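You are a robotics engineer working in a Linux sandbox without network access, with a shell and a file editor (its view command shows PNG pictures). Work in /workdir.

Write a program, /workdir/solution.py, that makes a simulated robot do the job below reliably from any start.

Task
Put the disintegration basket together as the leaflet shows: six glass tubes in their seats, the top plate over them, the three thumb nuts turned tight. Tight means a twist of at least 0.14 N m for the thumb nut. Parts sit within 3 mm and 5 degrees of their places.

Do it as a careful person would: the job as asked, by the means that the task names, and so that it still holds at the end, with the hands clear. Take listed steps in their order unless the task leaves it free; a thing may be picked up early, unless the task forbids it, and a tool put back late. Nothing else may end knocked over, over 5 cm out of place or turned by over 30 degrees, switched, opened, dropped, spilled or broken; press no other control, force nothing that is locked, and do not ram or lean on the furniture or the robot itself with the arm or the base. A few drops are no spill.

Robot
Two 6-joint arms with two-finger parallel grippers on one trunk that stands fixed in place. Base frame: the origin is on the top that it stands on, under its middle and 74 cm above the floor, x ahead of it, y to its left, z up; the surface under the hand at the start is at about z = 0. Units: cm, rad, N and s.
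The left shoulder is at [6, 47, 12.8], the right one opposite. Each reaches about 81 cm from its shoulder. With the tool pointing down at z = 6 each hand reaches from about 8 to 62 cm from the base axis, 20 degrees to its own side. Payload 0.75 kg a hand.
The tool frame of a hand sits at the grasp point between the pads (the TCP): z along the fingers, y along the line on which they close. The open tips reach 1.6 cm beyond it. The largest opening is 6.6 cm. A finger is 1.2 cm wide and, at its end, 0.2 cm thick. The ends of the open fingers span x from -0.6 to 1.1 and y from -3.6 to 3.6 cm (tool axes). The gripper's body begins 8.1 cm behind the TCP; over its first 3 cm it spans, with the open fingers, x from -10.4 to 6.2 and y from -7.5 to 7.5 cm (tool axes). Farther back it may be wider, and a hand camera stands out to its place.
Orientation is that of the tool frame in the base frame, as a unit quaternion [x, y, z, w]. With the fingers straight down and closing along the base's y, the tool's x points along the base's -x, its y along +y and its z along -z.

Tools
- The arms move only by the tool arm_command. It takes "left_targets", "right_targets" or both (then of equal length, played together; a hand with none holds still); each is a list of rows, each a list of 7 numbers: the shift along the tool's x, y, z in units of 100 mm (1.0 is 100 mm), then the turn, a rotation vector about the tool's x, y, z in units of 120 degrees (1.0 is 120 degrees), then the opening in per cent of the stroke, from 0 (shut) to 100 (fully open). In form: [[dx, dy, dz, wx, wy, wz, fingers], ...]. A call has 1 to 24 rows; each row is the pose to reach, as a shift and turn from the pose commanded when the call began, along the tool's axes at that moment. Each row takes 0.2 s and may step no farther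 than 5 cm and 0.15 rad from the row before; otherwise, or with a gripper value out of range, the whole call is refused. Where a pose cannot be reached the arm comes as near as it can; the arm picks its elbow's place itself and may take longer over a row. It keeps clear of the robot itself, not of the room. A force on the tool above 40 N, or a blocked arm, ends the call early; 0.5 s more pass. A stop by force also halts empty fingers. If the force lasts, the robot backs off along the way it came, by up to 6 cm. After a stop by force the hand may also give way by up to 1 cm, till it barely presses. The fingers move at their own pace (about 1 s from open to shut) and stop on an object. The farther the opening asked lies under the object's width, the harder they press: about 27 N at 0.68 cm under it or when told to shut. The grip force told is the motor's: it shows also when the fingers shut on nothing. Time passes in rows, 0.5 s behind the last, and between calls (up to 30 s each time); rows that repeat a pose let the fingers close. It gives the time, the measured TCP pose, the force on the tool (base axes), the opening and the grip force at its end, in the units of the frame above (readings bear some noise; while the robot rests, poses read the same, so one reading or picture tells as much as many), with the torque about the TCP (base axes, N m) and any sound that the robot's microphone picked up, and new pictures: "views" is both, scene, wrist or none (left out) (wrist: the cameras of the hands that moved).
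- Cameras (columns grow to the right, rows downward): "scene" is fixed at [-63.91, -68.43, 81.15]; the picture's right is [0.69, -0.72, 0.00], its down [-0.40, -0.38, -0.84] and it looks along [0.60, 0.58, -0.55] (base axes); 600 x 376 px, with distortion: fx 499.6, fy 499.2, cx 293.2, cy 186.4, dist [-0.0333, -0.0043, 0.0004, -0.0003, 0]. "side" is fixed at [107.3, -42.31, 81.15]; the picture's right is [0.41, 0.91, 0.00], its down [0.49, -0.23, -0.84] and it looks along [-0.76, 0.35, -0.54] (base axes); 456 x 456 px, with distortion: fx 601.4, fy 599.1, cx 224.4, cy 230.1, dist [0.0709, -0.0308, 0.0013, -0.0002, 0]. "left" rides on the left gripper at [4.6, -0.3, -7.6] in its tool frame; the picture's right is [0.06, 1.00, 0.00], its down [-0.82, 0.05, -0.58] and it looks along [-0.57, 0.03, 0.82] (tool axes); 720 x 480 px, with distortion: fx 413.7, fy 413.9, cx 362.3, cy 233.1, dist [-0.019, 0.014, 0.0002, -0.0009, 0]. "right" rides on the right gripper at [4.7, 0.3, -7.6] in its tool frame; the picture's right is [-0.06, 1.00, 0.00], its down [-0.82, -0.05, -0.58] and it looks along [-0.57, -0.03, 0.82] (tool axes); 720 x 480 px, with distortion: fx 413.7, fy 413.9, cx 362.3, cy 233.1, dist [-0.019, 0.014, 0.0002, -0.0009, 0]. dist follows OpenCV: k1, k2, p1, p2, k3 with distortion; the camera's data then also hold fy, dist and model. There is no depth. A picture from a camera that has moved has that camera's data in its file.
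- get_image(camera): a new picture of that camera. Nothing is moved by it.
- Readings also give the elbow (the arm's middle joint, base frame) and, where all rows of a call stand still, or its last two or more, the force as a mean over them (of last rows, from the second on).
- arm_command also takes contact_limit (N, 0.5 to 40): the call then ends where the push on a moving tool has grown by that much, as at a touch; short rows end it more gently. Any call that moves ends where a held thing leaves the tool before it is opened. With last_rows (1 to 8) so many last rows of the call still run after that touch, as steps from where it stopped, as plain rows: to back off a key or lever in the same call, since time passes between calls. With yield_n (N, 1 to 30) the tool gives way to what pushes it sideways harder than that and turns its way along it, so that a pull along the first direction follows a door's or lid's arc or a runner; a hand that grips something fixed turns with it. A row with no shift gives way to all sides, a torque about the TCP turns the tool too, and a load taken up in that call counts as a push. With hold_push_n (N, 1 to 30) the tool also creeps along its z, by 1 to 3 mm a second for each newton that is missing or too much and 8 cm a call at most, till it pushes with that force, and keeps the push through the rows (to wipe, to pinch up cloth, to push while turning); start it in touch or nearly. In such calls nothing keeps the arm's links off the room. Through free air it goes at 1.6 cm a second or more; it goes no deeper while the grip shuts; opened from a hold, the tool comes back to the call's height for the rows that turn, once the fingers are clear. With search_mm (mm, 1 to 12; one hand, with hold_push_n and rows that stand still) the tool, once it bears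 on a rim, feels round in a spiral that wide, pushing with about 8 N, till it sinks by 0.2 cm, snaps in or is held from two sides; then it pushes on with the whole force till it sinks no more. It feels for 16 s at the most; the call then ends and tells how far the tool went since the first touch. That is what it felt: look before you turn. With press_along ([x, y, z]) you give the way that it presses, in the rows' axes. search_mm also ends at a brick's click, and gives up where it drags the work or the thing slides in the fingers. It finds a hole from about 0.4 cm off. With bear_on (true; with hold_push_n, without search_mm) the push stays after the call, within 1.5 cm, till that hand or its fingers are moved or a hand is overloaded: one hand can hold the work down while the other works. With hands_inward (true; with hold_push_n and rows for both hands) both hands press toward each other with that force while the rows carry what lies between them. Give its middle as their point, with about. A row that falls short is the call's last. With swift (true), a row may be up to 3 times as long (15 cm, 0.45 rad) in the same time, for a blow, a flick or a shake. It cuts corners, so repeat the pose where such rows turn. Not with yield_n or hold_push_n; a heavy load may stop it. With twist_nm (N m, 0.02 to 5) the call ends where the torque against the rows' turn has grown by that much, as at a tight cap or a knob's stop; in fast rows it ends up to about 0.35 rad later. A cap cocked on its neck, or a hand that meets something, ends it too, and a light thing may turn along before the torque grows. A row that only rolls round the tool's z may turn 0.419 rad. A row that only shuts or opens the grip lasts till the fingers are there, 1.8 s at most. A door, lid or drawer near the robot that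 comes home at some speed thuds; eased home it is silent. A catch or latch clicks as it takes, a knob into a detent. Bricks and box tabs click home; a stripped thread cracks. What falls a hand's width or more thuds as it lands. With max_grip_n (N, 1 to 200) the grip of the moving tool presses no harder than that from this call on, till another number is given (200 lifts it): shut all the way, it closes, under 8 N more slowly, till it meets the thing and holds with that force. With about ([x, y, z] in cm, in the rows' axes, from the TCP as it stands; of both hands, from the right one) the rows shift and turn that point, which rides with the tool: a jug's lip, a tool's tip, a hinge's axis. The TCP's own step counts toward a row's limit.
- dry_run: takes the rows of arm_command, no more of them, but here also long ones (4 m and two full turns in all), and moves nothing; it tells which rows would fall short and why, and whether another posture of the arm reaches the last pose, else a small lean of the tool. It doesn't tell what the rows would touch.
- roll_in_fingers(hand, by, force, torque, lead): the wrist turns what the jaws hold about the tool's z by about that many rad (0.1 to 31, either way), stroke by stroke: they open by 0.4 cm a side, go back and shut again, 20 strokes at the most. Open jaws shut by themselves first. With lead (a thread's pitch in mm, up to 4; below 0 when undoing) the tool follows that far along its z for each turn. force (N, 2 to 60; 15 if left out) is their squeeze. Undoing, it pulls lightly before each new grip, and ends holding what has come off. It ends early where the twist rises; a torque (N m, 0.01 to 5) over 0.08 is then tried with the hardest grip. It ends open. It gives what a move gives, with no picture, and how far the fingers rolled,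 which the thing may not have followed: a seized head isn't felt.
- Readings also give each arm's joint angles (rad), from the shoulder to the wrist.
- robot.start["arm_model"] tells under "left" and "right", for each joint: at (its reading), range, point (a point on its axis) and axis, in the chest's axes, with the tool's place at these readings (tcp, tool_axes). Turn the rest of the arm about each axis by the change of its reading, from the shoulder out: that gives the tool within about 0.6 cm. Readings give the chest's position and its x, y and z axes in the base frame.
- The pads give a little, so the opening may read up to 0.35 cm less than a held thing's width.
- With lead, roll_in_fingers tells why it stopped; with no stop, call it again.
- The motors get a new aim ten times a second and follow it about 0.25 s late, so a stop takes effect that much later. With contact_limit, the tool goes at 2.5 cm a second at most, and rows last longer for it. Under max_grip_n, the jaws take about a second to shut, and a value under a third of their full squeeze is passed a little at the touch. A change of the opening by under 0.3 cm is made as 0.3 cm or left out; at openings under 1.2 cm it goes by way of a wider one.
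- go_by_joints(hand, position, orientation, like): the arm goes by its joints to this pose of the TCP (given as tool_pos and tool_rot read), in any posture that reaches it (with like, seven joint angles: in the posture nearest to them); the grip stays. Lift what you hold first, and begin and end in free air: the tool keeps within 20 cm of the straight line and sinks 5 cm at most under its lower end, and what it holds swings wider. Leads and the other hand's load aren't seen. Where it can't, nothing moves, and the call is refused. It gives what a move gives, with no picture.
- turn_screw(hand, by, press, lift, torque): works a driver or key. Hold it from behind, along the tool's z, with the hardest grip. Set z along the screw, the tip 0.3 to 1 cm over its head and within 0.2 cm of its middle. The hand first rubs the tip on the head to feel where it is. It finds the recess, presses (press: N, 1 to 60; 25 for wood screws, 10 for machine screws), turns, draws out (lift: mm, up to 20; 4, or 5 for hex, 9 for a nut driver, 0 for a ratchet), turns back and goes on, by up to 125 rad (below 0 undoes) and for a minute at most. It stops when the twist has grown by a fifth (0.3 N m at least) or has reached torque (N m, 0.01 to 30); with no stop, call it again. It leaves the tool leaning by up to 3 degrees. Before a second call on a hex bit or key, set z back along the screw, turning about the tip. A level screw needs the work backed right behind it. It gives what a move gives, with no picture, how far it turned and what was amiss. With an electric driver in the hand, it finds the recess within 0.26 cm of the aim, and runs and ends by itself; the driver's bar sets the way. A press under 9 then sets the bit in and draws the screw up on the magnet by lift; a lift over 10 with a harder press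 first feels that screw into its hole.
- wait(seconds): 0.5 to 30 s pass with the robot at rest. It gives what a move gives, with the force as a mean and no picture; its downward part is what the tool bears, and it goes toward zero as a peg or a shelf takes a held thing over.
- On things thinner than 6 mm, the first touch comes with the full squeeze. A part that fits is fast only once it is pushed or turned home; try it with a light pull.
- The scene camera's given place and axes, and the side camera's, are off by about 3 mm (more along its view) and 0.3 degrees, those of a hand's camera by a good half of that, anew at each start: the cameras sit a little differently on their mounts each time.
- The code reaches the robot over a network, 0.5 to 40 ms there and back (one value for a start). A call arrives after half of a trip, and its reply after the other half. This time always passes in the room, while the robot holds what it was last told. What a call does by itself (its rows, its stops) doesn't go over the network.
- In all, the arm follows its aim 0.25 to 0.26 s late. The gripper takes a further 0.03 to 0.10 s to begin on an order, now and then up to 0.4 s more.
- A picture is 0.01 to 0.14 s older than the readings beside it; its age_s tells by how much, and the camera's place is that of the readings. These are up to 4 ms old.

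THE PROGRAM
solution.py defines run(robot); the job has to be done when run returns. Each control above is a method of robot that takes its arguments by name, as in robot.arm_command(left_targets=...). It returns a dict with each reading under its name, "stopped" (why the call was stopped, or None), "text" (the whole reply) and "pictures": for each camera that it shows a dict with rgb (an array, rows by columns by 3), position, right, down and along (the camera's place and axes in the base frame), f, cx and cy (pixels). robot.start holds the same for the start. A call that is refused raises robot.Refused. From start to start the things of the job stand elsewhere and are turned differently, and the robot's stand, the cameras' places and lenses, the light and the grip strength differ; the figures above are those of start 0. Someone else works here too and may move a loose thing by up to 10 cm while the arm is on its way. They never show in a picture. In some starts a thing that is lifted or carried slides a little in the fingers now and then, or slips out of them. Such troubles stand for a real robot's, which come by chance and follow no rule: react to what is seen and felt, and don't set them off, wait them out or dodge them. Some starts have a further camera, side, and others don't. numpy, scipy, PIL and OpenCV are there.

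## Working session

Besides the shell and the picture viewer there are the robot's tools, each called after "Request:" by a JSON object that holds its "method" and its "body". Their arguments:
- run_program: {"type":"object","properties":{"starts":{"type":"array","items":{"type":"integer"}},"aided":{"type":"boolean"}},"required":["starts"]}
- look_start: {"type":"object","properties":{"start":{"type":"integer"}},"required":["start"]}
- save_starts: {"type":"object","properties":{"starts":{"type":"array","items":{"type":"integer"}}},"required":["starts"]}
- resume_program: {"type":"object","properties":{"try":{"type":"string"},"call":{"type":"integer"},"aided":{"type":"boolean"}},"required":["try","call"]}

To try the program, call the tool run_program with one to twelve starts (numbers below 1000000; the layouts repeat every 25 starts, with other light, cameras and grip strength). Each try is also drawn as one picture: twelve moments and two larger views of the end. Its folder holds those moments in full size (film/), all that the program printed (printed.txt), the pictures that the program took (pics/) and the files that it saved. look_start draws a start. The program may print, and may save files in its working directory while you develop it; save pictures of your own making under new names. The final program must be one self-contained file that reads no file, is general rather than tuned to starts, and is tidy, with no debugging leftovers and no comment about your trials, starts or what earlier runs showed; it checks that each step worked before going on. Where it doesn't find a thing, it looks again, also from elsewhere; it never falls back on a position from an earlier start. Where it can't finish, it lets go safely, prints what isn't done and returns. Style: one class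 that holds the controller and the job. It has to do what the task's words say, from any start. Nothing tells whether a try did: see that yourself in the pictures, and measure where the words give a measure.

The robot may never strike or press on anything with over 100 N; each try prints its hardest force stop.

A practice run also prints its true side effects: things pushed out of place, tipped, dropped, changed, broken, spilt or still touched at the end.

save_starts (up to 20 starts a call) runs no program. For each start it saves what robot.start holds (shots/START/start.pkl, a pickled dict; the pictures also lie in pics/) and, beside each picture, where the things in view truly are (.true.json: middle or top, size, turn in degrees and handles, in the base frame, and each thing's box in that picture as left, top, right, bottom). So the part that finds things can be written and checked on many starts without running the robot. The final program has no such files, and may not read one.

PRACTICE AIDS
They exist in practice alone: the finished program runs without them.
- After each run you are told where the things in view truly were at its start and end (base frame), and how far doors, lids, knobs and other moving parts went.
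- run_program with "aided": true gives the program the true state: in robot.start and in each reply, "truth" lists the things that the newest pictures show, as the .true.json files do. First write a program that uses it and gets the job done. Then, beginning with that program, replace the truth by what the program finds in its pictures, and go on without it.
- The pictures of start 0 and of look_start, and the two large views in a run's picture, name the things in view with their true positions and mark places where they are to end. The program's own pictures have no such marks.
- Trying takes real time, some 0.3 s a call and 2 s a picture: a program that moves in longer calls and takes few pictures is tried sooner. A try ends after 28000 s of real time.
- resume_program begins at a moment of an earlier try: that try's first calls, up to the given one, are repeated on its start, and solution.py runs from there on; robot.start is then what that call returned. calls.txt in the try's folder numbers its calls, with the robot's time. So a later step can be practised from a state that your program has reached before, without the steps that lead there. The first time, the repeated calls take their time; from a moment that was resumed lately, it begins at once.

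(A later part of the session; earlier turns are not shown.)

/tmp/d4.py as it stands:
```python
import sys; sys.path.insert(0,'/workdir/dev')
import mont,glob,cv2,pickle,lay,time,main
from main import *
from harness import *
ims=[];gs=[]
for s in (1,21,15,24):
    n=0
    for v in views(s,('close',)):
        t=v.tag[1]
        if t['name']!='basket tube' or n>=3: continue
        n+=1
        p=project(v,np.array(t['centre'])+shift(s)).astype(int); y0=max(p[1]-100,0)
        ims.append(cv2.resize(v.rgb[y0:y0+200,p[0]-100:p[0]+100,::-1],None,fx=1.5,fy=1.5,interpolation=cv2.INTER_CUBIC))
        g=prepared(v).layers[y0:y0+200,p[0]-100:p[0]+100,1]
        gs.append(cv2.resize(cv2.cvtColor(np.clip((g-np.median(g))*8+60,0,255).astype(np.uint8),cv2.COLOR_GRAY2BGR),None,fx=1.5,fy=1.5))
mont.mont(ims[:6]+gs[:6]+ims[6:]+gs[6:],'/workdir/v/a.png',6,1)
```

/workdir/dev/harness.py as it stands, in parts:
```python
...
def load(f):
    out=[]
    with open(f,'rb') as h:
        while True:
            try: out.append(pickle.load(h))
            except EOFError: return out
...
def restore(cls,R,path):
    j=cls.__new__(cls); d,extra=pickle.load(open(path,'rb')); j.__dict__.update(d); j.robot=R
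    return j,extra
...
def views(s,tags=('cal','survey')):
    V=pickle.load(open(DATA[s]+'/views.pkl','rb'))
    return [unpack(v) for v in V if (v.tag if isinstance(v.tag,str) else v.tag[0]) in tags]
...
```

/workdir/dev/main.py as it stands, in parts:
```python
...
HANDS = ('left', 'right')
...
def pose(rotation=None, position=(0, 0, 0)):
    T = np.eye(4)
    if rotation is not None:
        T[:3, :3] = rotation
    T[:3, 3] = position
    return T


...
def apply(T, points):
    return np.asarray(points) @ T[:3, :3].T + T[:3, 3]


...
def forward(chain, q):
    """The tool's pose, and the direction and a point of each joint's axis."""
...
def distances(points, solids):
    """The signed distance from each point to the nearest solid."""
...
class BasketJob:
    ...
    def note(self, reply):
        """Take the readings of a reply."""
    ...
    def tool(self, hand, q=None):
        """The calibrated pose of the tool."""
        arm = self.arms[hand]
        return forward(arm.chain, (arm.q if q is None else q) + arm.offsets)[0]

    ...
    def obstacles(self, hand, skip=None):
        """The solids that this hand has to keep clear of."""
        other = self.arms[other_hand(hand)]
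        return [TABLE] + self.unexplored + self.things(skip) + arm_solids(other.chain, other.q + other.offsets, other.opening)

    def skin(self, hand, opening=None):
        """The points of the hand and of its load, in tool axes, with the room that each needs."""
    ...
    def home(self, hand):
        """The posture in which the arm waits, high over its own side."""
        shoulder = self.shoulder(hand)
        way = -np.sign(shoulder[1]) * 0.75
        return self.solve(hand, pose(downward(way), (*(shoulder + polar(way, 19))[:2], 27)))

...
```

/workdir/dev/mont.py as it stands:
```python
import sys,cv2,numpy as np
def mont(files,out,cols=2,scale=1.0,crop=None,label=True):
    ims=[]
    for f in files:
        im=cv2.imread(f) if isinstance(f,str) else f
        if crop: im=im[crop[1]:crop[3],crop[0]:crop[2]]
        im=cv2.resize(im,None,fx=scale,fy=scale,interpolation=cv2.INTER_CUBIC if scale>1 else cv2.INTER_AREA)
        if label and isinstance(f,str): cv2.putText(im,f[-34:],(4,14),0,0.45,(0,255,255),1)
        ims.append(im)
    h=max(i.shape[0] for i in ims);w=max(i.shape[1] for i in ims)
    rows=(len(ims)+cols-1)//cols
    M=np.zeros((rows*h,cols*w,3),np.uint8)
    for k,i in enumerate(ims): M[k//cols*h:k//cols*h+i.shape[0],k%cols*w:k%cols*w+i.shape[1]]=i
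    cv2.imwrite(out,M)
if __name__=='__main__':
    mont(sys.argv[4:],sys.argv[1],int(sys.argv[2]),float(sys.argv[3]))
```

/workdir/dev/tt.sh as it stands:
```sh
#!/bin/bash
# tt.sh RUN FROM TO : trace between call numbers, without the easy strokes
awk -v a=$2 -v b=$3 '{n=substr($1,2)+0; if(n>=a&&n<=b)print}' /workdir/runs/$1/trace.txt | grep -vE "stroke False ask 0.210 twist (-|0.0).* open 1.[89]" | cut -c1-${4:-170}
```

```bash
cd /workdir; sed -n 40,118p src/p2_space.py; sed -n 160,178p src/p3_vision.py; sed -n 196,352p src/p3_vision.py; sed -n 250,262p src/p4_finding.py
```

```text
    return np.array([polar(a, radius, z) for z in np.linspace(low, high, int((high - low) / spacing) + 2)
                     for a in np.linspace(0, 2 * np.pi, max(6, int(6.3 * radius / spacing)), endpoint=False)])


# The hand in tool axes. A finger is a row of sections (z, least and most x, inner and outer y).
FINGER_SECTIONS = np.array([(TIP, -0.15, 0.85, 0.0, 0.25), (-2.0, -1.5, 1.65, 0.3, 1.7), (-4.0, -2.8, 2.6, 0.45, 2.7),
                            (-5.5, -2.9, 2.8, 0.6, 2.8), (-7.5, -2.1, 2.1, 0.6, 2.8)])
HAND_BLOCKS = (((-3.2, -7.5, -11), (2.6, 7.5, -7.4)), ((2.6, -1.2, -10), (6.2, 1.2, -7.2)),
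               ((-12, -2.6, -14), (-3.2, 2.6, -8.6)), ((-4, -4, -23), (4, 4, -11)))


def finger_points(sections):
    """Points round one finger, its pad at y = 0."""
    return np.array([(x, y, z) for z, x0, x1, y0, y1 in sections for x in (x0, (x0 + x1) / 2, x1) for y in (y0, y1)])


FINE_SECTIONS = np.array([np.interp([-TIP, -1.1, -0.6, 0.0, 0.7, 1.4, 2.1, 3.0, 4.0, 5.5, 7.4], -FINGER_SECTIONS[:, 0], column)
                          for column in FINGER_SECTIONS.T]).T
FINGER_HULL, FINGER_SKIN = finger_points(FINGER_SECTIONS), finger_points(FINE_SECTIONS)
BODY_SKIN = np.vstack([box_surface(low, high, 2.4) for low, high in HAND_BLOCKS])


def hand_points(opening):
    """Points on the hand in tool axes; the fourth column is the room that each of them needs."""
    fingers = np.vstack([(FINGER_SKIN + (0, opening / 2, 0)) * (1, side, 1) for side in (-1, 1)])
    return np.vstack([np.c_[fingers, 0.12 + 0.08 * (TIP - fingers[:, 2])], np.c_[BODY_SKIN, np.full(len(BODY_SKIN), 1.0)]])


def arm_solids(chain, q, opening):
    T, _, points = forward(chain, q)
    fingers = [block(T, (x0, -y1 - opening / 2, b[0]), (x1, y1 + opening / 2, a[0]))
               for a, b in zip(FINE_SECTIONS, FINE_SECTIONS[1:]) for _, x0, x1, _, y1 in [(a + b) / 2]]
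    return (fingers + [block(T, low, high) for low, high in HAND_BLOCKS]
            + [rod(points[1], points[2], 6.0), rod(points[2], points[4], 4.0)])


TABLE = block(pose(), (-200, -200, -20), (200, 200, 0))
MAST = [cylinder(pose(), 5.5, 0, 12.5), rod((0, 0, 11), (-16, 0, 55), 3.0)]
LEAFLET_WIDTH, LEAFLET_LENGTH, LEAFLET_LEAN = 42.0, 30.5, np.radians(30)


def leaflet_face(foot):
    """The pose of the leaflet's face (z up along it) from that of the middle of its lower edge."""
    return foot @ pose(turn(LEAFLET_LEAN * Y))


def leaflet_solids(foot, width=LEAFLET_WIDTH):
    return [block(leaflet_face(foot), (-0.3, -width / 2, 0), (12, width / 2, LEAFLET_LENGTH))]


def seat_pose(basket, seat):
    return basket.pose @ pose(None, polar(SEAT_ANGLES[seat], SEAT_RING, SEAT_FLOOR))


def stud_pose(basket, stud):
    """The pose of a nut that is screwed home on this stud."""
    return basket.pose @ pose(None, polar(POST_ANGLES[stud], POST_RING, SHOULDER + PLATE_TOP))


def part_solids(part):
    T = part.pose
    if part.kind == 'tube':
        return [cylinder(T, TUBE_R, 0, TUBE_L)]
    if part.kind == 'nut':
        return [cylinder(T, NUT_R, 0, NUT_H)]
    if part.kind == 'plate':
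        return [cylinder(T, DISC_R, 0, PLATE_TOP), cylinder(T, STEM_R, 0, STEM_TOP)]
    posts = [T @ pose(None, polar(a, POST_RING)) for a in POST_ANGLES]
    solids = [cylinder(T, DISC_R, 0, FRAME_TOP)] + [cylinder(P, *post) for P in posts for post in ((POST_R, 0, SHOULDER), (STUD_R, 0, POST_TOP))]
    solids += [cylinder(seat_pose(part, seat), TUBE_R, 0, TUBE_L) for seat in part.filled]
    solids += [cylinder(stud_pose(part, stud), NUT_R, 0, NUT_H + 0.5 * (stud not in part.tight)) for stud in part.nuts]
    return solids + (part_solids(Record(kind='plate', pose=shifted(T, SHOULDER * Z))) if part.capped else [])


PART_SKIN = {'tube': cylinder_surface(TUBE_R, 0, TUBE_L),
             'nut': np.vstack([cylinder_surface(COLLAR_R, 0, 0.1, 0.5), cylinder_surface(NUT_R, COLLAR_H, NUT_H, 0.5)]),
             'plate': np.vstack([cylinder_surface(r, 0, PLATE_TOP, 0.9) for r in (DISC_R, 3.0, 1.5)]),
             'basket': np.vstack([cylinder_surface(r, 0, FRAME_TOP) for r in (DISC_R, 2.5)]
                                 + [cylinder_surface(POST_R, 2, POST_TOP, 2.0) + polar(a, POST_RING) for a in POST_ANGLES])}

def basket_edges(eye, basket):
    """The edges of the basket as far as it is put together; what shows of the frame under the plate is group 4."""
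    if not basket.capped:
        return frame_edges(eye, basket.filled)
    E = plate_edges(eye - SHOULDER * Z)
    E[:, 2] += SHOULDER
    under = frame_edges(eye)
    outer = (under[:, :2] @ unit(eye[:2]) > 0.5 * norm(under[:, :2], axis=1)) & np.isin(under[:, 10], (0, 2))
    under = under[outer & ~behind(under, eye, 0 * Z, DISC_R + 0.1, SHOULDER, TUBE_TOP)]
    under[:, 10] = 4
    E = np.vstack([E[E[:, 10] != 2], under])
    for stud, post in enumerate(polar(a, POST_RING) for a in POST_ANGLES):
        radius, top = (NUT_R + 0.1, POST_TOP + 0.7) if stud in basket.nuts else (STUD_R + 0.1, POST_TOP)
        E = E[~behind(E, eye, post, radius, TUBE_TOP - 0.1, top)]
        if stud not in basket.nuts:
            E = np.vstack([E, side_edges(post, STUD_R, TUBE_TOP + 0.3, POST_TOP - 0.15, 5, eye, 0, 2)])
    return E

    return np.vstack([end_arc(TUBE_L, TUBE_R, 1, eye, 40, -2, 0), end_arc(0, TUBE_R, -1, eye, 40, -2, 1),
                      side_edges(0 * Z, TINT_R, 0.6, TUBE_L - 0.6, 16, eye, -2, 2)])


def nut_edges(eye, dark_hole=True):
    """Groups: 0 the rim of a face, 1 the hole, 2 the collar, 3 the knurled sides."""
    steep = unit(eye - NUT_H / 2 * Z)[2]
    dark = dark_hole and norm(eye) > 13
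    hole = rim_edges(NUT_H * Z, THREAD_R, 16, dark, 1) if steep > 0 else rim_edges(0 * Z, MOUTH_R, 16, dark, 1)
    collar = rim_edges(0 * Z, COLLAR_R, 30, 0, 2)
    if steep > 0.62:
        return np.vstack([rim_edges(NUT_H * Z, FACE_R, 36, 0, 0), hole])
    if steep < -0.62:
        face = rim_edges(COLLAR_H * Z, FACE_R, 36, 0, 0)
        return np.vstack([face[~behind(face, eye, 0 * Z, COLLAR_R, 0, COLLAR_H - 0.01)], hole, collar[near_side(collar, eye) > 0.6]])
    faces = np.vstack([rim_edges(z * Z, NUT_R, 36, 0, 0) for z in (COLLAR_H, NUT_H)])
    collar = np.vstack([collar[near_side(collar, eye) > 0.3], side_edges(0 * Z, COLLAR_R, 0.06, 0.3, 3, eye, 0, 2)])
    faces = faces[(near_side(faces, eye) > 0.3) & ~behind(faces, eye, 0 * Z, COLLAR_R, 0, COLLAR_H - 0.01)]
    rows = [faces, collar[~behind(collar, eye, 0 * Z, NUT_R + 0.05, COLLAR_H, NUT_H)],
            side_edges(0 * Z, NUT_R, COLLAR_H + 0.1, NUT_H - 0.1, 6, eye, 0, 3)]
    return np.vstack(rows + [hole] * bool(abs(steep) > 0.3))


def knurl_edges(eye):
    """Points on the side of a nut, where the picture changes round it but not along it."""
    E = np.vstack([rim_edges(z * Z, NUT_R, 60) for z in (COLLAR_H + 0.12, NUT_H - 0.4, NUT_H - 0.12)])
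    E = E[near_side(E, eye) > 0.5]
    return np.c_[E[:, :3], E[:, 6:9], np.tile(Z, (len(E), 1)), E[:, 9:]]


def model_of(part):
    models = {'tube': tube_edges, 'nut': lambda eye: nut_edges(eye, abs(part.pose[2, 2]) > 0.9),
              'plate': plate_edges, 'basket': lambda eye: basket_edges(eye, part)}
    return models[part.kind]


# ------------------------------------------------------------------------------ edge fitting

def edges_in_picture(view, M, E):
    """Pixels and outward picture normals of the model's points; M takes the model to the camera."""
    P = apply(M, E[:, :3])
    pixels = to_pixels(view, P)
    outward = to_pixels(view, P + 0.01 * E[:, 3:6] @ M[:3, :3].T) - pixels
    along = to_pixels(view, P + 0.01 * E[:, 6:9] @ M[:3, :3].T) - pixels
    normals = unit(np.c_[along[:, 1], -along[:, 0]])
    return pixels, normals * np.where((normals * outward).sum(1) < 0, -1, 1)[:, None]


def edge_strength(view, pixels, normals, polarity, offsets):
    """How steeply the picture changes across each edge point, at these offsets along its normal."""
    step = offsets[1] - offsets[0]
    s = np.r_[offsets[0] - step, offsets, offsets[-1] + step]
    line = pixels[:, None] + s[None, :, None] * normals[:, None]
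    along = np.c_[-normals[:, 1], normals[:, 0]][:, None]
    profile = sum(sample(view.layers, line + k * along) for k in (-1, 0, 1)) / 3
    slope = (profile[:, 2:] - profile[:, :-2]) / (2 * step)
    polarity = polarity[:, None]
    brighter, greener = slope[..., 0] * np.sign(polarity), 3 * slope[..., 1] * np.sign(polarity)
    return np.choose(np.abs(polarity).astype(int), [norm(slope * (1, 2.5, 0.8), axis=2), brighter, greener,
                                                    np.maximum(brighter, 0) + np.maximum(greener, 0)])


def search_edges(view, pixels, normals, polarity, reach):
    """The offset to the picture's edge for each point, and whether one was found."""
    s = np.arange(-reach - 0.5, reach + 0.51, 0.5)
    d = edge_strength(view, pixels, normals, polarity, s)
    middle = d[:, 1:-1]
    peak = (middle >= d[:, :-2]) & (middle > d[:, 2:]) & (middle > 1.5)
    merit = np.where(peak, np.sqrt(np.clip(middle, 0, 20)) * np.exp(-0.5 * (s[1:-1] / (0.8 * reach)) ** 2), 0)
    k, i = merit.argmax(1) + 1, np.arange(len(d))
    a, b, c = d[i, k - 1], d[i, k], d[i, k + 1]
    return s[k] + 0.5 * np.clip(0.5 * (a - c) / np.minimum(a - 2 * b + c, -1e-6), -1, 1), merit.max(1) > 0


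def visible_edges(view, T, model):
    M = inv(view.pose) @ T
    E = model(inv(M)[:3, 3])
    if len(E) == 0:
        return M, E, np.zeros((0, 2)), np.zeros((0, 2))
    pixels, normals = edges_in_picture(view, M, E)
    seen = sample(view.free, pixels, 0) > 0.5
    return M, E[seen], pixels[seen], normals[seen]


FREE = np.array([0.2, 0.2, 0.2, 5, 5, 5])
LEVEL = np.array([0.003, 0.003, 0.2, 5, 5, 0.05])


def fit_model(views, T, model, reaches=(6, 4, 3, 2, 2), slack=FREE):
    """Fit an edge model to the views, starting at pose T.

    slack is how far the pose may plausibly lie from T: turns about and shifts along its own axes.
    """
    start, prior = T, np.diag(1.0 / np.asarray(slack, float) ** 2)
    result = Record(pose=T, score=0.0, count=0, groups={}, information=prior)
    for reach in reaches:
        rows = []
        for view in views:
            M, E, pixels, normals = visible_edges(prepared(view), T, model)
            if len(E):
                offset, found = search_edges(view, pixels, normals, E[:, 9], reach)
                slopes = [((to_pixels(view, apply(M @ nudge(d), E[:, :3])) - pixels) * normals).sum(1) / 1e-4
                          for d in np.eye(6) * 1e-4]
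                rows.append(np.c_[np.array(slopes).T, offset, found, E[:, 9:]])
        if not rows:
            return result
        rows = np.vstack(rows)
        J, offset, found, by_colour, group = rows[:, :6], rows[:, 6], rows[:, 7] > 0, np.abs(rows[:, 8]) > 1, rows[:, 9]
        moved = difference(inv(start) @ T, np.eye(4))
        step = np.zeros(6)
        for _ in range(6):
            weight = found / (1 + ((offset - J @ step) / (0.35 * reach)) ** 2) ** 2
            information = J.T @ (J * weight[:, None])
            step = np.linalg.solve(information + prior, J.T @ (weight * offset) - prior @ moved)
        T = T @ nudge(step)
        good = found & (np.abs(offset - J @ step) < 1.0 + 0.5 * by_colour)
        result = Record(pose=T, score=good.mean(), count=len(good), information=information,
                        groups={int(g): good[group == g].mean() for g in np.unique(group)})
    return result


def edge_field(image, seen, floor):
    """The slopes of a picture along x and y, those well over floor cut down to length 1."""
    gx, gy = (cv2.Sobel(blur(image, 1.0), cv2.CV_32F, *d) / 8 for d in ((1, 0), (0, 1)))
    scale = (seen / (np.hypot(gx, gy) + floor)).astype(np.float32)
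    return gx * scale, gy * scale


def slide_model(views, T, model, shifts):
    """The merit of the model at each of these shifts (base axes) from pose T."""
    total, count = np.zeros(len(shifts)), 0
    for view in views:
        M, E, _, normals = visible_edges(prepared(view), T, model)
        pixels = to_pixels(view, apply(M, E[:, :3])[None] + (shifts @ view.pose[:3, :3])[:, None])
        for kind in np.unique(np.abs(E[:, 9])).astype(int):
            mix, chosen = ((1, 0, 0), (1, 0, 0), (0, 3, 0), (1, 3, 0))[kind], np.abs(E[:, 9]) == kind
            if mix not in view.slopes:
                view.slopes[mix] = cv2.merge(edge_field(blur(view.layers @ np.float32(mix), 0.7), view.free, 1.5))
            across = (sample(view.slopes[mix], pixels[:, chosen], 0) * normals[chosen]).sum(2)
            total += (across * np.sign(E[chosen, 9]) if kind else 1.3 * np.abs(across) - 0.3).sum(1)
        count += len(E)
    return total / max(count, 20)


def locate(view, starts, model, shifts, slack):
    """Search for the model at these shifts from each of the start poses, and fit it at the best."""
    merits = np.array([slide_model([view], T, model, shifts) for T in starts])
    k, n = np.unravel_index(merits.argmax(), merits.shape)
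    return fit_model([view], shifted(starts[k], shifts[n]), model, (6, 4, 3, 2, 2), slack)


def square_grid(half, step):
    a = np.arange(-half, half + 1e-6, step)
    return np.array([(x, y, 0.0) for x in a for y in a])


def around(point, half):

def tube_in_seat(view, basket, seat):
    """How clearly the view shows the mouth of a tube that stands in this seat, from 0 to 1."""
    top = seat_pose(basket, seat) @ pose(None, TUBE_L * Z)
    fit = locate(view, [top], lambda eye: mouth_edges(0 * Z, eye, 40), square_grid(0.2, 0.05), (0.01, 0.01, 0.001, 0.2, 0.2, 0.2))
    return fit.score * (fit.count > 30 and norm(difference(fit.pose, top)[3:]) < 0.45)


def nut_on_stud(view, basket, stud):
    """The fit of a nut on this stud, at any height of its thread."""
    return locate(view, [stud_pose(basket, stud)], nut_edges, np.outer(np.arange(0, 0.7, 0.05), Z), (0.02, 0.02, 0.001, 0.03, 0.03, 0.2))
```

```bash
cd /workdir; cat > dev/at.py <<'E'
import pickle,glob,re,numpy as np
from harness import *
import main
from main import *
np.set_printoptions(precision=2,suppress=True,linewidth=200)
_L={}
def log(run):
    if run not in _L: _L[run]=[x for x in load(f'/workdir/runs/{run}/log.pkl') if 'refused' not in x[2]]
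    return _L[run]
def job_at(run,n,base=0):
    cks=sorted(int(re.findall(r'ck_(\d+)',f)[0]) for f in glob.glob(f'/workdir/runs/{run}/ck_*.pkl'))
    c=max(k for k in cks if k<=n)
    j,_=restore(BasketJob,None,f'/workdir/runs/{run}/ck_{c}.pkl')
    L=log(run)
    for k in range(n-base,0,-1):
        if 'left_tool_pos' in L[k][2]: j.note(L[k][2]); break
    V=[v for v in load(f'/workdir/runs/{run}/views.pkl') if v.n<=n]
    if V and V[-1].n>=c:
        j.basket.__dict__.update(V[-1].basket.__dict__)
    for a in j.arms.values(): a.fingers=a.opening
    return j
def worst(j,hand,q,skin,solids):
    arm=j.arms[hand]; T,_,J=forward(arm.chain,q+arm.offsets)
    P=np.vstack([apply(T,skin[:,:3]),np.linspace(J[2],J[4],8)]); need=np.r_[skin[:,3],np.full(8,5.)]
    D=np.array([distances(P,[s])-need for s in solids]); k,i=np.unravel_index(D.argmin(),D.shape)
    return D.min(),k,len(solids),(skin[i,:3] if i<len(skin) else 'forearm'),P[i]
E
cat > dev/d7.py <<'E'
from at import *
for run,n in (('034_start0',907),('034_start14',786),('034_start14',1523),('034_start18',664)):
    j=job_at(run,n); print(run,n,'basket',j.basket.pose[:3,3],j.basket.nuts,j.basket.tight)
    for h in HANDS:
        a=j.arms[h]; sk=j.skin(h); so=j.obstacles(h)
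        print(' ',h,a.q,j.tool(h)[:3,3],j.tool(h)[:3,2],a.opening,worst(j,h,a.q,sk,so),'home',worst(j,h,j.home(h),sk,so)[:3])
E
cd dev; python3 d7.py; cd ..; dev/tt.sh 034_start14 1510 1530; dev/tt.sh 034_start18 655 670;  dev/tt.sh 034_start0 895 910
```

```text
034_start0 907 basket [18.67  0.54  0.07] {0, 1} {1}
  left [ 1.35  0.54  1.06  0.02  1.57 -0.24] [15.85 -2.34 14.75] [-0.01  0.   -1.  ] 3.83 (np.float64(-0.5666057652761127), np.int64(46), 50, array([ 0.67,  7.5 , -9.2 ]), array([23.43, -1.98, 23.9 ])) home (np.float64(28.80617197867752), np.int64(3), 50)
  right [ 0.93  0.92  0.81  0.9   1.93 -2.08] [22.73  0.13 10.07] [-0.84  0.04 -0.54] 2.22 (np.float64(-1.0910032995981194), np.int64(44), 50, array([-12. ,   2.6,  -8.6]), array([23.32, -2.45, 24.83])) home (np.float64(20.425118733989354), np.int64(3), 50)
034_start14 786 basket [18.93  0.27  0.04] {0, 1} {1}
  left [ 1.39  0.52  1.1  -0.02  1.53 -0.35] [15.78 -2.18 14.51] [-0.   -0.01 -1.  ] 3.81 (np.float64(-0.3301065936641656), np.int64(46), 50, array([  2.6,   7.5, -11. ]), array([23.51, -0.26, 25.49])) home (np.float64(19.10812020043089), np.int64(3), 50)
  right [ 0.95  0.89  0.88  0.84  1.89 -2.05] [23.01  0.01 10.08] [-0.84  0.08 -0.54] 2.16 (np.float64(-0.7887629946918917), np.int64(44), 50, array([-12.  ,   0.87,  -8.6 ]), array([23.65, -0.93, 24.83])) home (np.float64(94.0), np.int64(0), 50)
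034_start14 1523 basket [18.67  6.77 -0.01] {0, 1, 2} {0, 1}
  left [ 1.81  0.12  2.34 -1.52  1.05  2.31] [15.22 10.13  9.86] [ 0.77 -0.46 -0.44] 2.19 (np.float64(-0.02706837867432274), np.int64(29), 50, array([ 0.31, -1.14,  1.1 ]), array([15.37,  8.72,  9.09])) home (np.float64(19.10812020043089), np.int64(3), 50)
  right [ 0.76 -0.56  1.94 -0.02  1.75  0.01] [ 19.85 -34.13  27.23] [ 0.    0.01 -1.  ] 6.6 (np.float64(94.0), np.int64(0), 50, 'forearm', array([ -1.86, -54.27,  41.44])) home (np.float64(94.0), np.int64(0), 50)
034_start18 664 basket [12.91 -7.98  0.01] {1} set()
  left [ 0.73 -0.57  1.95  0.03  1.76 -0.01] [19.78 34.15 27.2 ] [ 0.01 -0.01 -1.  ] 6.6 (np.float64(20.349566587769637), np.int64(3), 50, array([-12. ,   2.6,  -8.6]), array([30.24, 28.  , 36.01])) home (np.float64(19.952623858147177), np.int64(3), 50)
  right [ 1.99  0.12  2.32 -1.34  1.15  2.36] [  9.22 -11.02  10.05] [ 0.76  0.48 -0.44] 0.79 (np.float64(0.039606198450033714), np.int64(18), 50, array([ 0.31, -0.44,  1.1 ]), array([ 10.17, -10.93,   9.28])) home (np.float64(20.896287370485748), np.int64(3), 50)
[1513 2138s]   see basket [18.67  6.77 -0.01] d [ 0.04 -0.01  0.07  0.01] 0.89/226 err [ 0.47  0.15 -0.03] t0
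[1514 2141s]   found 8 [('b', 18.7, 6.8, 4.6, 1.0)]
[1514 2141s] STEP 33 [0, 1, 2, 3, 4, 5] True {0, 1, 2} {0, 1} cpu 101
[1514 2141s]  tighten
[1523 2154s]   grip left 2.21 -> 2.19 [15.22 10.13  9.86]
[1523 2154s] TROUBLE there is no clear way for the arm ['tighten:1942', 'travel:1332']
[1523 2154s]  recover
[1525 2157s]   grip left 2.99 -> 3.0 [15.2  10.12  9.88]
[1527 2163s] survey
[657 844s]   see basket [12.91 -7.98  0.01] d [ 0.16 -0.02 -0.04 -0.03] 0.79/277 err [ 0.12 -0.06 -0.02] t0
[658 847s]   found 8 [('b', 12.9, -8.0, 4.6, 1.0), ('n', 9.9, -31.4, 0.6, 0.41999998688697815), ('n', 21.4, -36.9, 0.6, 0.3499999940395355)]
[658 847s] STEP 12 [0, 1, 2, 3, 4, 5] True {1} set() cpu 48
[658 847s]  tighten
[664 858s]   grip right 0.73 -> 0.79 [  9.22 -11.02  10.05]
[664 858s] TROUBLE there is no clear way for the arm ['tighten:1942', 'travel:1332']
[664 858s]  recover
[666 860s]   grip right 1.59 -> 1.58 [  9.19 -10.96  10.09]
[668 866s] survey
[895 1138s]   stroke True ask 0.210 twist -0.071 turned -1.55 open 1.84
[897 1141s]   grip left 2.80 -> 2.83 [15.61 -2.04 10.3 ]
[904 1149s]   nut height -0.11 (([16.3, -2.0, 8.8], 148.0, 0), [([18.9, 1.0, 4.6], 138.0)])
[906 1151s]   grip left 3.83 -> 3.83 [15.89 -2.4  10.38]
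[907 1153s] TROUBLE there is no clear way for the arm ['tighten:1948', 'park:1345', 'travel:1332']
[907 1153s]  recover
[909 1156s]   grip left 4.63 -> 4.63 [15.83 -2.35 14.8 ]
```

```bash
cd /workdir; cat dev/d4.py; cd dev; timeout 500 python3 d4.py 2>&1 | cut -c1-400 | head -60
```

```text
import sys,re; sys.path.insert(0,'/workdir/dev')
from vw import *
for run in sys.argv[1:]:
    V=runviews(run); out=[]
    N=[int(l[1:].split()[0]) for l in open(f'/workdir/runs/{run}/trace.txt') if 'nut height' in l]
    for n in N:
        v=get(V[max(k for k in V if k<=n)]); b=v.basket
        stud=min(b.nuts-b.tight); home=stud_pose(b,stud)
        fit=locate(v,[shifted(home,h*Z) for h in (.05,.4)],nut_edges,square_grid(1.5,.05),(.01,.01,.001,.3,.3,.3))
        nut=fit.pose[:3,3]*(1,1,0); P=shifted(b.pose,nut-home[:3,3]*(1,1,0))
        yaws=np.radians(np.arange(-30,31,3))
        starts=[pose(None,nut)@flat_pose(0,0,0,a)@pose(None,-nut)@P for a in yaws]
        f=locate(v,starts,model_of(b),square_grid(.16,.08),SLACK['basket'])
        t=[t for t in v.truth if t['name']=='basket frame'][0]
        err=np.degrees(wrap(heading(f.pose[:3,0])-np.radians(t['yaw']),2*np.pi/3)); true=np.degrees(wrap(np.radians(t['yaw'])-heading(P[:3,0]),2*np.pi/3))
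        out.append('%.0f:%.0f/%.2f'%(true,err,f.score)); del v.rgb
        for a in ('layers','free','slopes'): v.__dict__.pop(a,None)
    print(run,' '.join(out))
```

```bash
cd /workdir/dev; timeout 560 python3 d4.py 034_start1 034_start22 034_start17 2>&1 | cut -c1-900; grep -n "nut height" ../runs/034_start1/trace.txt | cut -c1-150 | head -40
```

```text
034_start1 -2:0/0.62 -2:1/0.65 -2:1/0.54 -3:2/0.49 -2:1/0.52 -1:0/0.46 1:1/0.50 1:2/0.50 3:0/0.49 3:-0/0.47 1:0/0.50 0:-1/0.70 0:-1/0.64 -1:1/0.60 -2:0/0.53 -2:-0/0.55 -1:1/0.53 1:0/0.59 1:14/0.22 4:14/0.21 2:15/0.20 -10:0/0.53 -1:-0/0.92 -1:-0/0.85 -1:-0/0.76 -3:1/0.79 -3:1/0.76 -5:1/0.83 -5:-0/0.71 -4:0/0.73 -3:0/0.77 -3:1/0.74 0:-1/0.88 0:-1/0.85 -0:-0/0.85 -0:0/0.87 -0:-0/0.90 -0:0/0.92 -5:-1/0.74
034_start22 -1:1/0.66 -1:1/0.59 -1:0/0.47 -2:1/0.54 -3:-0/0.41 -4:-0/0.56 -5:1/0.52 -5:1/0.50 -5:1/0.59 -7:1/0.50 -15:-0/0.57 -15:0/0.55 -23:1/0.50 -0:0/0.64 -0:0/0.61 -0:2/0.58 1:-0/0.55 2:0/0.56 2:0/0.53 3:0/0.62 4:-0/0.58 4:1/0.55 3:-1/0.53 -2:1/0.55 0:-1/0.65 0:-1/0.64 0:0/0.62 2:-0/0.55 3:-0/0.56 3:0/0.60 5:-0/0.59 5:1/0.61 5:0/0.65 3:-0/0.52 0:0/0.56
034_start17 -1:0/0.76 -1:0/0.60 -1:-0/0.47 -1:-0/0.50 -1:0/0.50 -1:0/0.52 1:-1/0.55 1:1/0.49 2:-0/0.54 0:0/0.49 -4:1/0.64 0:-0/0.61 0:-1/0.55 -1:1/0.43 -1:-0/0.38 -1:-0/0.44 0:2/0.52 0:2/0.53 1:-0/0.47 2:-1/0.44 -2:-1/0.50 -8:0/0.58 0:0/0.67 0:-1/0.62 0:-2/0.41 0:0/0.48 0:-2/0.46 1:-0/0.40 2:-1/0.56 2:-0/0.42 2:0/0.46 3:-0/0.49 -4:-0/0.61
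184:[498 633s]   nut height 0.53 (([22.0, -0.7, 9.3], 0.0, 0), [([18.8, 1.6, 4.6], 114.0)])
185:[503 637s]   nut height 0.55 (([22.0, -0.7, 9.3], 0.0, 0), [([18.8, 1.6, 4.6], 114.0)])
189:[515 654s]   nut height 0.42 (([22.3, -0.8, 9.2], 84.0, 0), [([19.1, 1.6, 4.6], 114.0)])
193:[524 669s]   nut height 0.37 (([22.2, -0.8, 9.2], 171.0, 0), [([19.1, 1.6, 4.6], 113.0)])
197:[533 684s]   nut height 0.34 (([22.3, -0.6, 9.1], -101.0, 0), [([19.1, 1.7, 4.6], 114.0)])
201:[542 699s]   nut height 0.28 (([22.4, -0.6, 9.0], -11.0, 0), [([19.2, 1.7, 4.6], 115.0)])
205:[551 713s]   nut height 0.22 (([22.5, -0.4, 9.0], 79.0, 0), [([19.2, 1.7, 4.6], 117.0)])
209:[560 728s]   nut height 0.15 (([22.6, -0.3, 8.9], 170.0, 0), [([19.2, 1.8, 4.6], 117.0)])
213:[569 743s]   nut height 0.09 (([22.8, -0.3, 8.9], -102.0, 0), [([19.4, 1.7, 4.6], 119.0)])
217:[577 757s]   nut height 0.04 (([22.7, -0.2, 8.8], -7.0, 0), [([19.3, 1.8, 4.6], 119.0)])
220:[587 770s]   nut height 0.01 (([22.6, 0.1, 8.8], -41.0, 0), [([19.3, 2.3, 4.6], 117.0)])
248:[677 902s]   nut height 0.53 (([22.3, -0.8, 9.3], -8.0, 0), [([19.4, 2.0, 4.6], -133.0)])
249:[680 903s]   nut height 0.55 (([22.3, -0.8, 9.3], -8.0, 0), [([19.4, 2.0, 4.6], -133.0)])
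253:[688 917s]   nut height 0.50 (([22.4, -0.7, 9.2], 77.0, 0), [([19.6, 2.0, 4.6], -134.0)])
257:[699 934s]   nut height 0.45 (([22.4, -0.7, 9.2], 163.0, 0), [([19.6, 2.1, 4.6], -135.0)])
261:[709 949s]   nut height 0.36 (([22.5, -0.6, 9.1], -110.0, 0), [([19.7, 2.2, 4.6], -135.0)])
265:[720 965s]   nut height 0.29 (([22.6, -0.5, 9.0], -19.0, 0), [([19.8, 2.2, 4.6], -134.0)])
269:[729 980s]   nut height 0.23 (([22.8, -0.3, 9.0], 69.0, 0), [([19.8, 2.3, 4.6], -132.0)])
273:[738 994s]   nut height 0.19 (([22.8, -0.2, 8.9], 161.0, 0), [([19.8, 2.4, 4.6], -132.0)])
277:[747 1008s]   nut height 0.13 (([23.0, -0.1, 8.9], -110.0, 0), [([20.0, 2.4, 4.6], -129.0)])
281:[755 1022s]   nut height 0.07 (([23.0, 0.1, 8.8], -16.0, 0), [([20.0, 2.6, 4.6], -131.0)])
284:[763 1033s]   nut height 0.10 (([21.9, 0.7, 8.8], -62.0, 0), [([19.6, 3.9, 4.6], -143.0)])
306:[838 1137s]   nut height 0.45 (([15.7, 3.6, 9.3], 120.0, 0), [([19.7, 4.0, 4.6], -145.0)])
307:[844 1141s]   nut height 0.47 (([15.7, 3.6, 9.3], 120.0, 0), [([19.7, 3.9, 4.6], -145.0)])
311:[857 1159s]   nut height 0.42 (([15.8, 3.6, 9.2], -150.0, 0), [([19.8, 3.9, 4.6], -145.0)])
315:[867 1175s]   nut height 0.36 (([15.9, 3.7, 9.2], -62.0, 0), [([19.8, 4.0, 4.6], -147.0)])
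319:[879 1192s]   nut height 0.30 (([15.9, 3.8, 9.1], 28.0, 0), [([19.9, 4.0, 4.6], -147.0)])
323:[890 1208s]   nut height 0.23 (([15.9, 4.2, 9.0], 119.0, 0), [([19.9, 4.3, 4.6], -149.0)])
327:[899 1222s]   nut height 0.16 (([16.0, 4.3, 9.0], -151.0, 0), [([20.0, 4.4, 4.6], -149.0)])
331:[911 1240s]   nut height 0.12 (([16.1, 4.3, 8.9], -62.0, 0), [([20.0, 4.4, 4.6], -148.0)])
335:[920 1255s]   nut height 0.04 (([16.2, 4.3, 8.9], 29.0, 0), [([20.1, 4.5, 4.6], -147.0)])
339:[930 1271s]   nut height 0.00 (([16.2, 4.3, 8.8], 118.0, 0), [([20.1, 4.5, 4.6], -147.0)])
350:[1001 1375s]   nut height 0.05 (([15.2, 4.8, 8.8], 66.0, 0), [([19.2, 4.4, 4.6], -155.0)])
351:[1005 1377s]   nut height 0.12 (([15.2, 4.8, 8.8], 66.0, 0), [([19.2, 4.4, 4.6], -155.0)])
362:[1076 1481s]   nut height 0.03 (([14.5, 6.1, 8.8], 49.0, 0), [([18.4, 5.5, 4.6], -160.0)])
363:[1079 1483s]   nut height 0.02 (([14.5, 6.1, 8.8], 49.0, 0), [([18.4, 5.5, 4.6], -160.0)])
375:[1153 1592s]   nut height 0.14 (([16.4, 5.8, 8.8], 34.0, 0), [([20.2, 4.8, 4.6], -165.0)])
376:[1159 1596s]   nut height 0.03 (([16.4, 5.8, 8.8], 34.0, 0), [([20.2, 4.8, 4.6], -165.0)])
379:[1169 1606s]   nut height 0.03 (([16.9, 5.8, 8.8], 27.0, 0), [([20.6, 4.4, 4.6], -170.0)])
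```

```bash
cd /workdir; cat dev/vw.py; dev/tt.sh 034_start1 725 800 150; python3 dev/vw.py 034_start1 738 747 755 763
```

```text
"""vw.py RUN N [N..]: overlays of the views taken at these calls"""
import sys; sys.path.insert(0,'/workdir/dev')
from main import *
from harness import *
import glob,mont
np.set_printoptions(precision=2,suppress=True,linewidth=200)
def runviews(run):
    d=run if '/' in run else '/workdir/runs/'+run
    V=load(d+'/views.pkl'); F=[f for f in sorted(glob.glob(d+'/pics/*.png'),key=lambda f:int(f.split('/')[-1].split('_')[0])) if f.endswith(('left.png','right.png'))]
    F=[f for f in F if '/000_' not in f][-len(V):]
    for v,f in zip(V,F): v.file=f
    return {v.n:v for v in V}
def get(v):
    if not hasattr(v,'rgb'): v.rgb=cv2.imread(v.file)[:,:,::-1].copy()
    return v
if __name__=='__main__':
    V=runviews(sys.argv[1]); ims=[]; raw='raw' in sys.argv
    for n in sys.argv[2:]:
        if n=='raw': continue
        v=get(V[int(n)]); im=v.rgb[:,:,::-1].copy()
        if v.load and not raw: overlay(v,v.tool@v.load.held,model_of(v.load),im)
        if v.basket and not raw: overlay(beside(v,v.load) if v.load else v,v.basket.pose,model_of(v.basket),im)
        cv2.putText(im,n,(4,16),0,.6,(0,255,255),2); ims.append(im)
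    mont.mont(ims,'/workdir/v/a.png',2 if len(ims)>1 else 1,1.0 if len(ims)>1 else 1.8)
[729 980s]   nut height 0.23 (([22.8, -0.3, 9.0], 69.0, 0), [([19.8, 2.3, 4.6], -132.0)])
[738 994s]   nut height 0.19 (([22.8, -0.2, 8.9], 161.0, 0), [([19.8, 2.4, 4.6], -132.0)])
[747 1008s]   nut height 0.13 (([23.0, -0.1, 8.9], -110.0, 0), [([20.0, 2.4, 4.6], -129.0)])
[752 1020s]   stroke False ask 0.210 twist 0.138 turned 1.58 open 1.8
[755 1022s]   nut height 0.07 (([23.0, 0.1, 8.8], -16.0, 0), [([20.0, 2.6, 4.6], -131.0)])
[756 1025s]   stroke True ask 0.195 twist -0.058 turned 1.19 open 1.83
[758 1027s]   grip right 2.80 -> 2.82 [21.36  0.57 10.66]
[763 1033s]   nut height 0.10 (([21.9, 0.7, 8.8], -62.0, 0), [([19.6, 3.9, 4.6], -143.0)])
[765 1035s]   grip right 3.82 -> 3.84 [21.46  0.76 10.22]
[770 1044s]   grip left 3.20 -> 3.19 [20.61  6.9   9.96]
[783 1068s]   see basket [18.94  4.01 -0.04] d [-0.25 -0.03 -0.04 -0.03] 0.96/252 err [-0.65  0.01 -0.06] t0
[784 1072s] STEP 17 [0, 1, 2, 3, 4, 5] True {0, 1} {0, 1} cpu 47
[786 1074s]  take nut z [ 0.  0. -1.] o 3.4 c -3.4
[788 1076s]   see nut [ 14.08 -31.21   0.19] d [ 0.    0.01  0.02 -0.01] 1.00/52 err [-0.12 -0.11  0.19] t0
[800 1087s]   grip right 0.00 -> 1.89 [ 14.22 -31.06   1.93]Traceback (most recent call last):
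  File "/workdir/dev/vw.py", line 20, in <module>
    v=get(V[int(n)]); im=v.rgb[:,:,::-1].copy()
          ~^^^^^^^^
KeyError: 738
```

View /workdir/v/a.png

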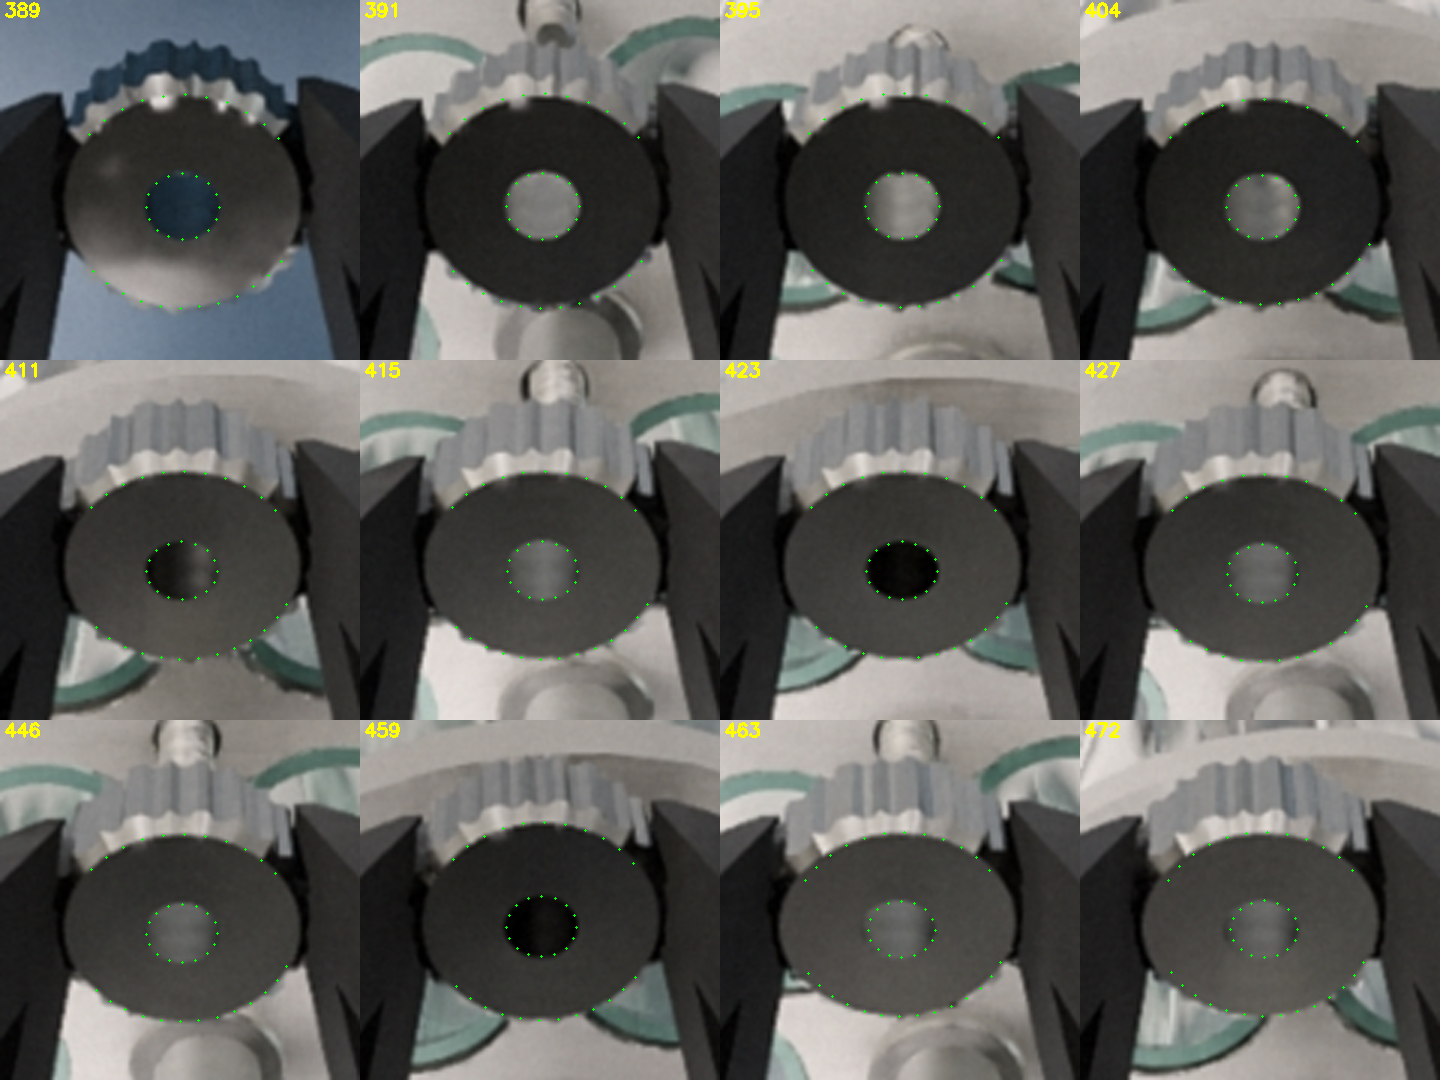

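```bash
cd /workdir; sed -i 's/v=get(V\[int(n)\]); im/v=get(V[max(k for k in V if k<=int(n))]); im/' dev/vw.py; python3 dev/vw.py 034_start1 729 738 747 763 && python3 -c "
import cv2;i=cv2.imread('/workdir/v/a.png');cv2.imwrite('/workdir/v/a.png',cv2.resize(i,None,fx=.8,fy=.8,interpolation=cv2.INTER_AREA))"
```

```text
(no output)
```

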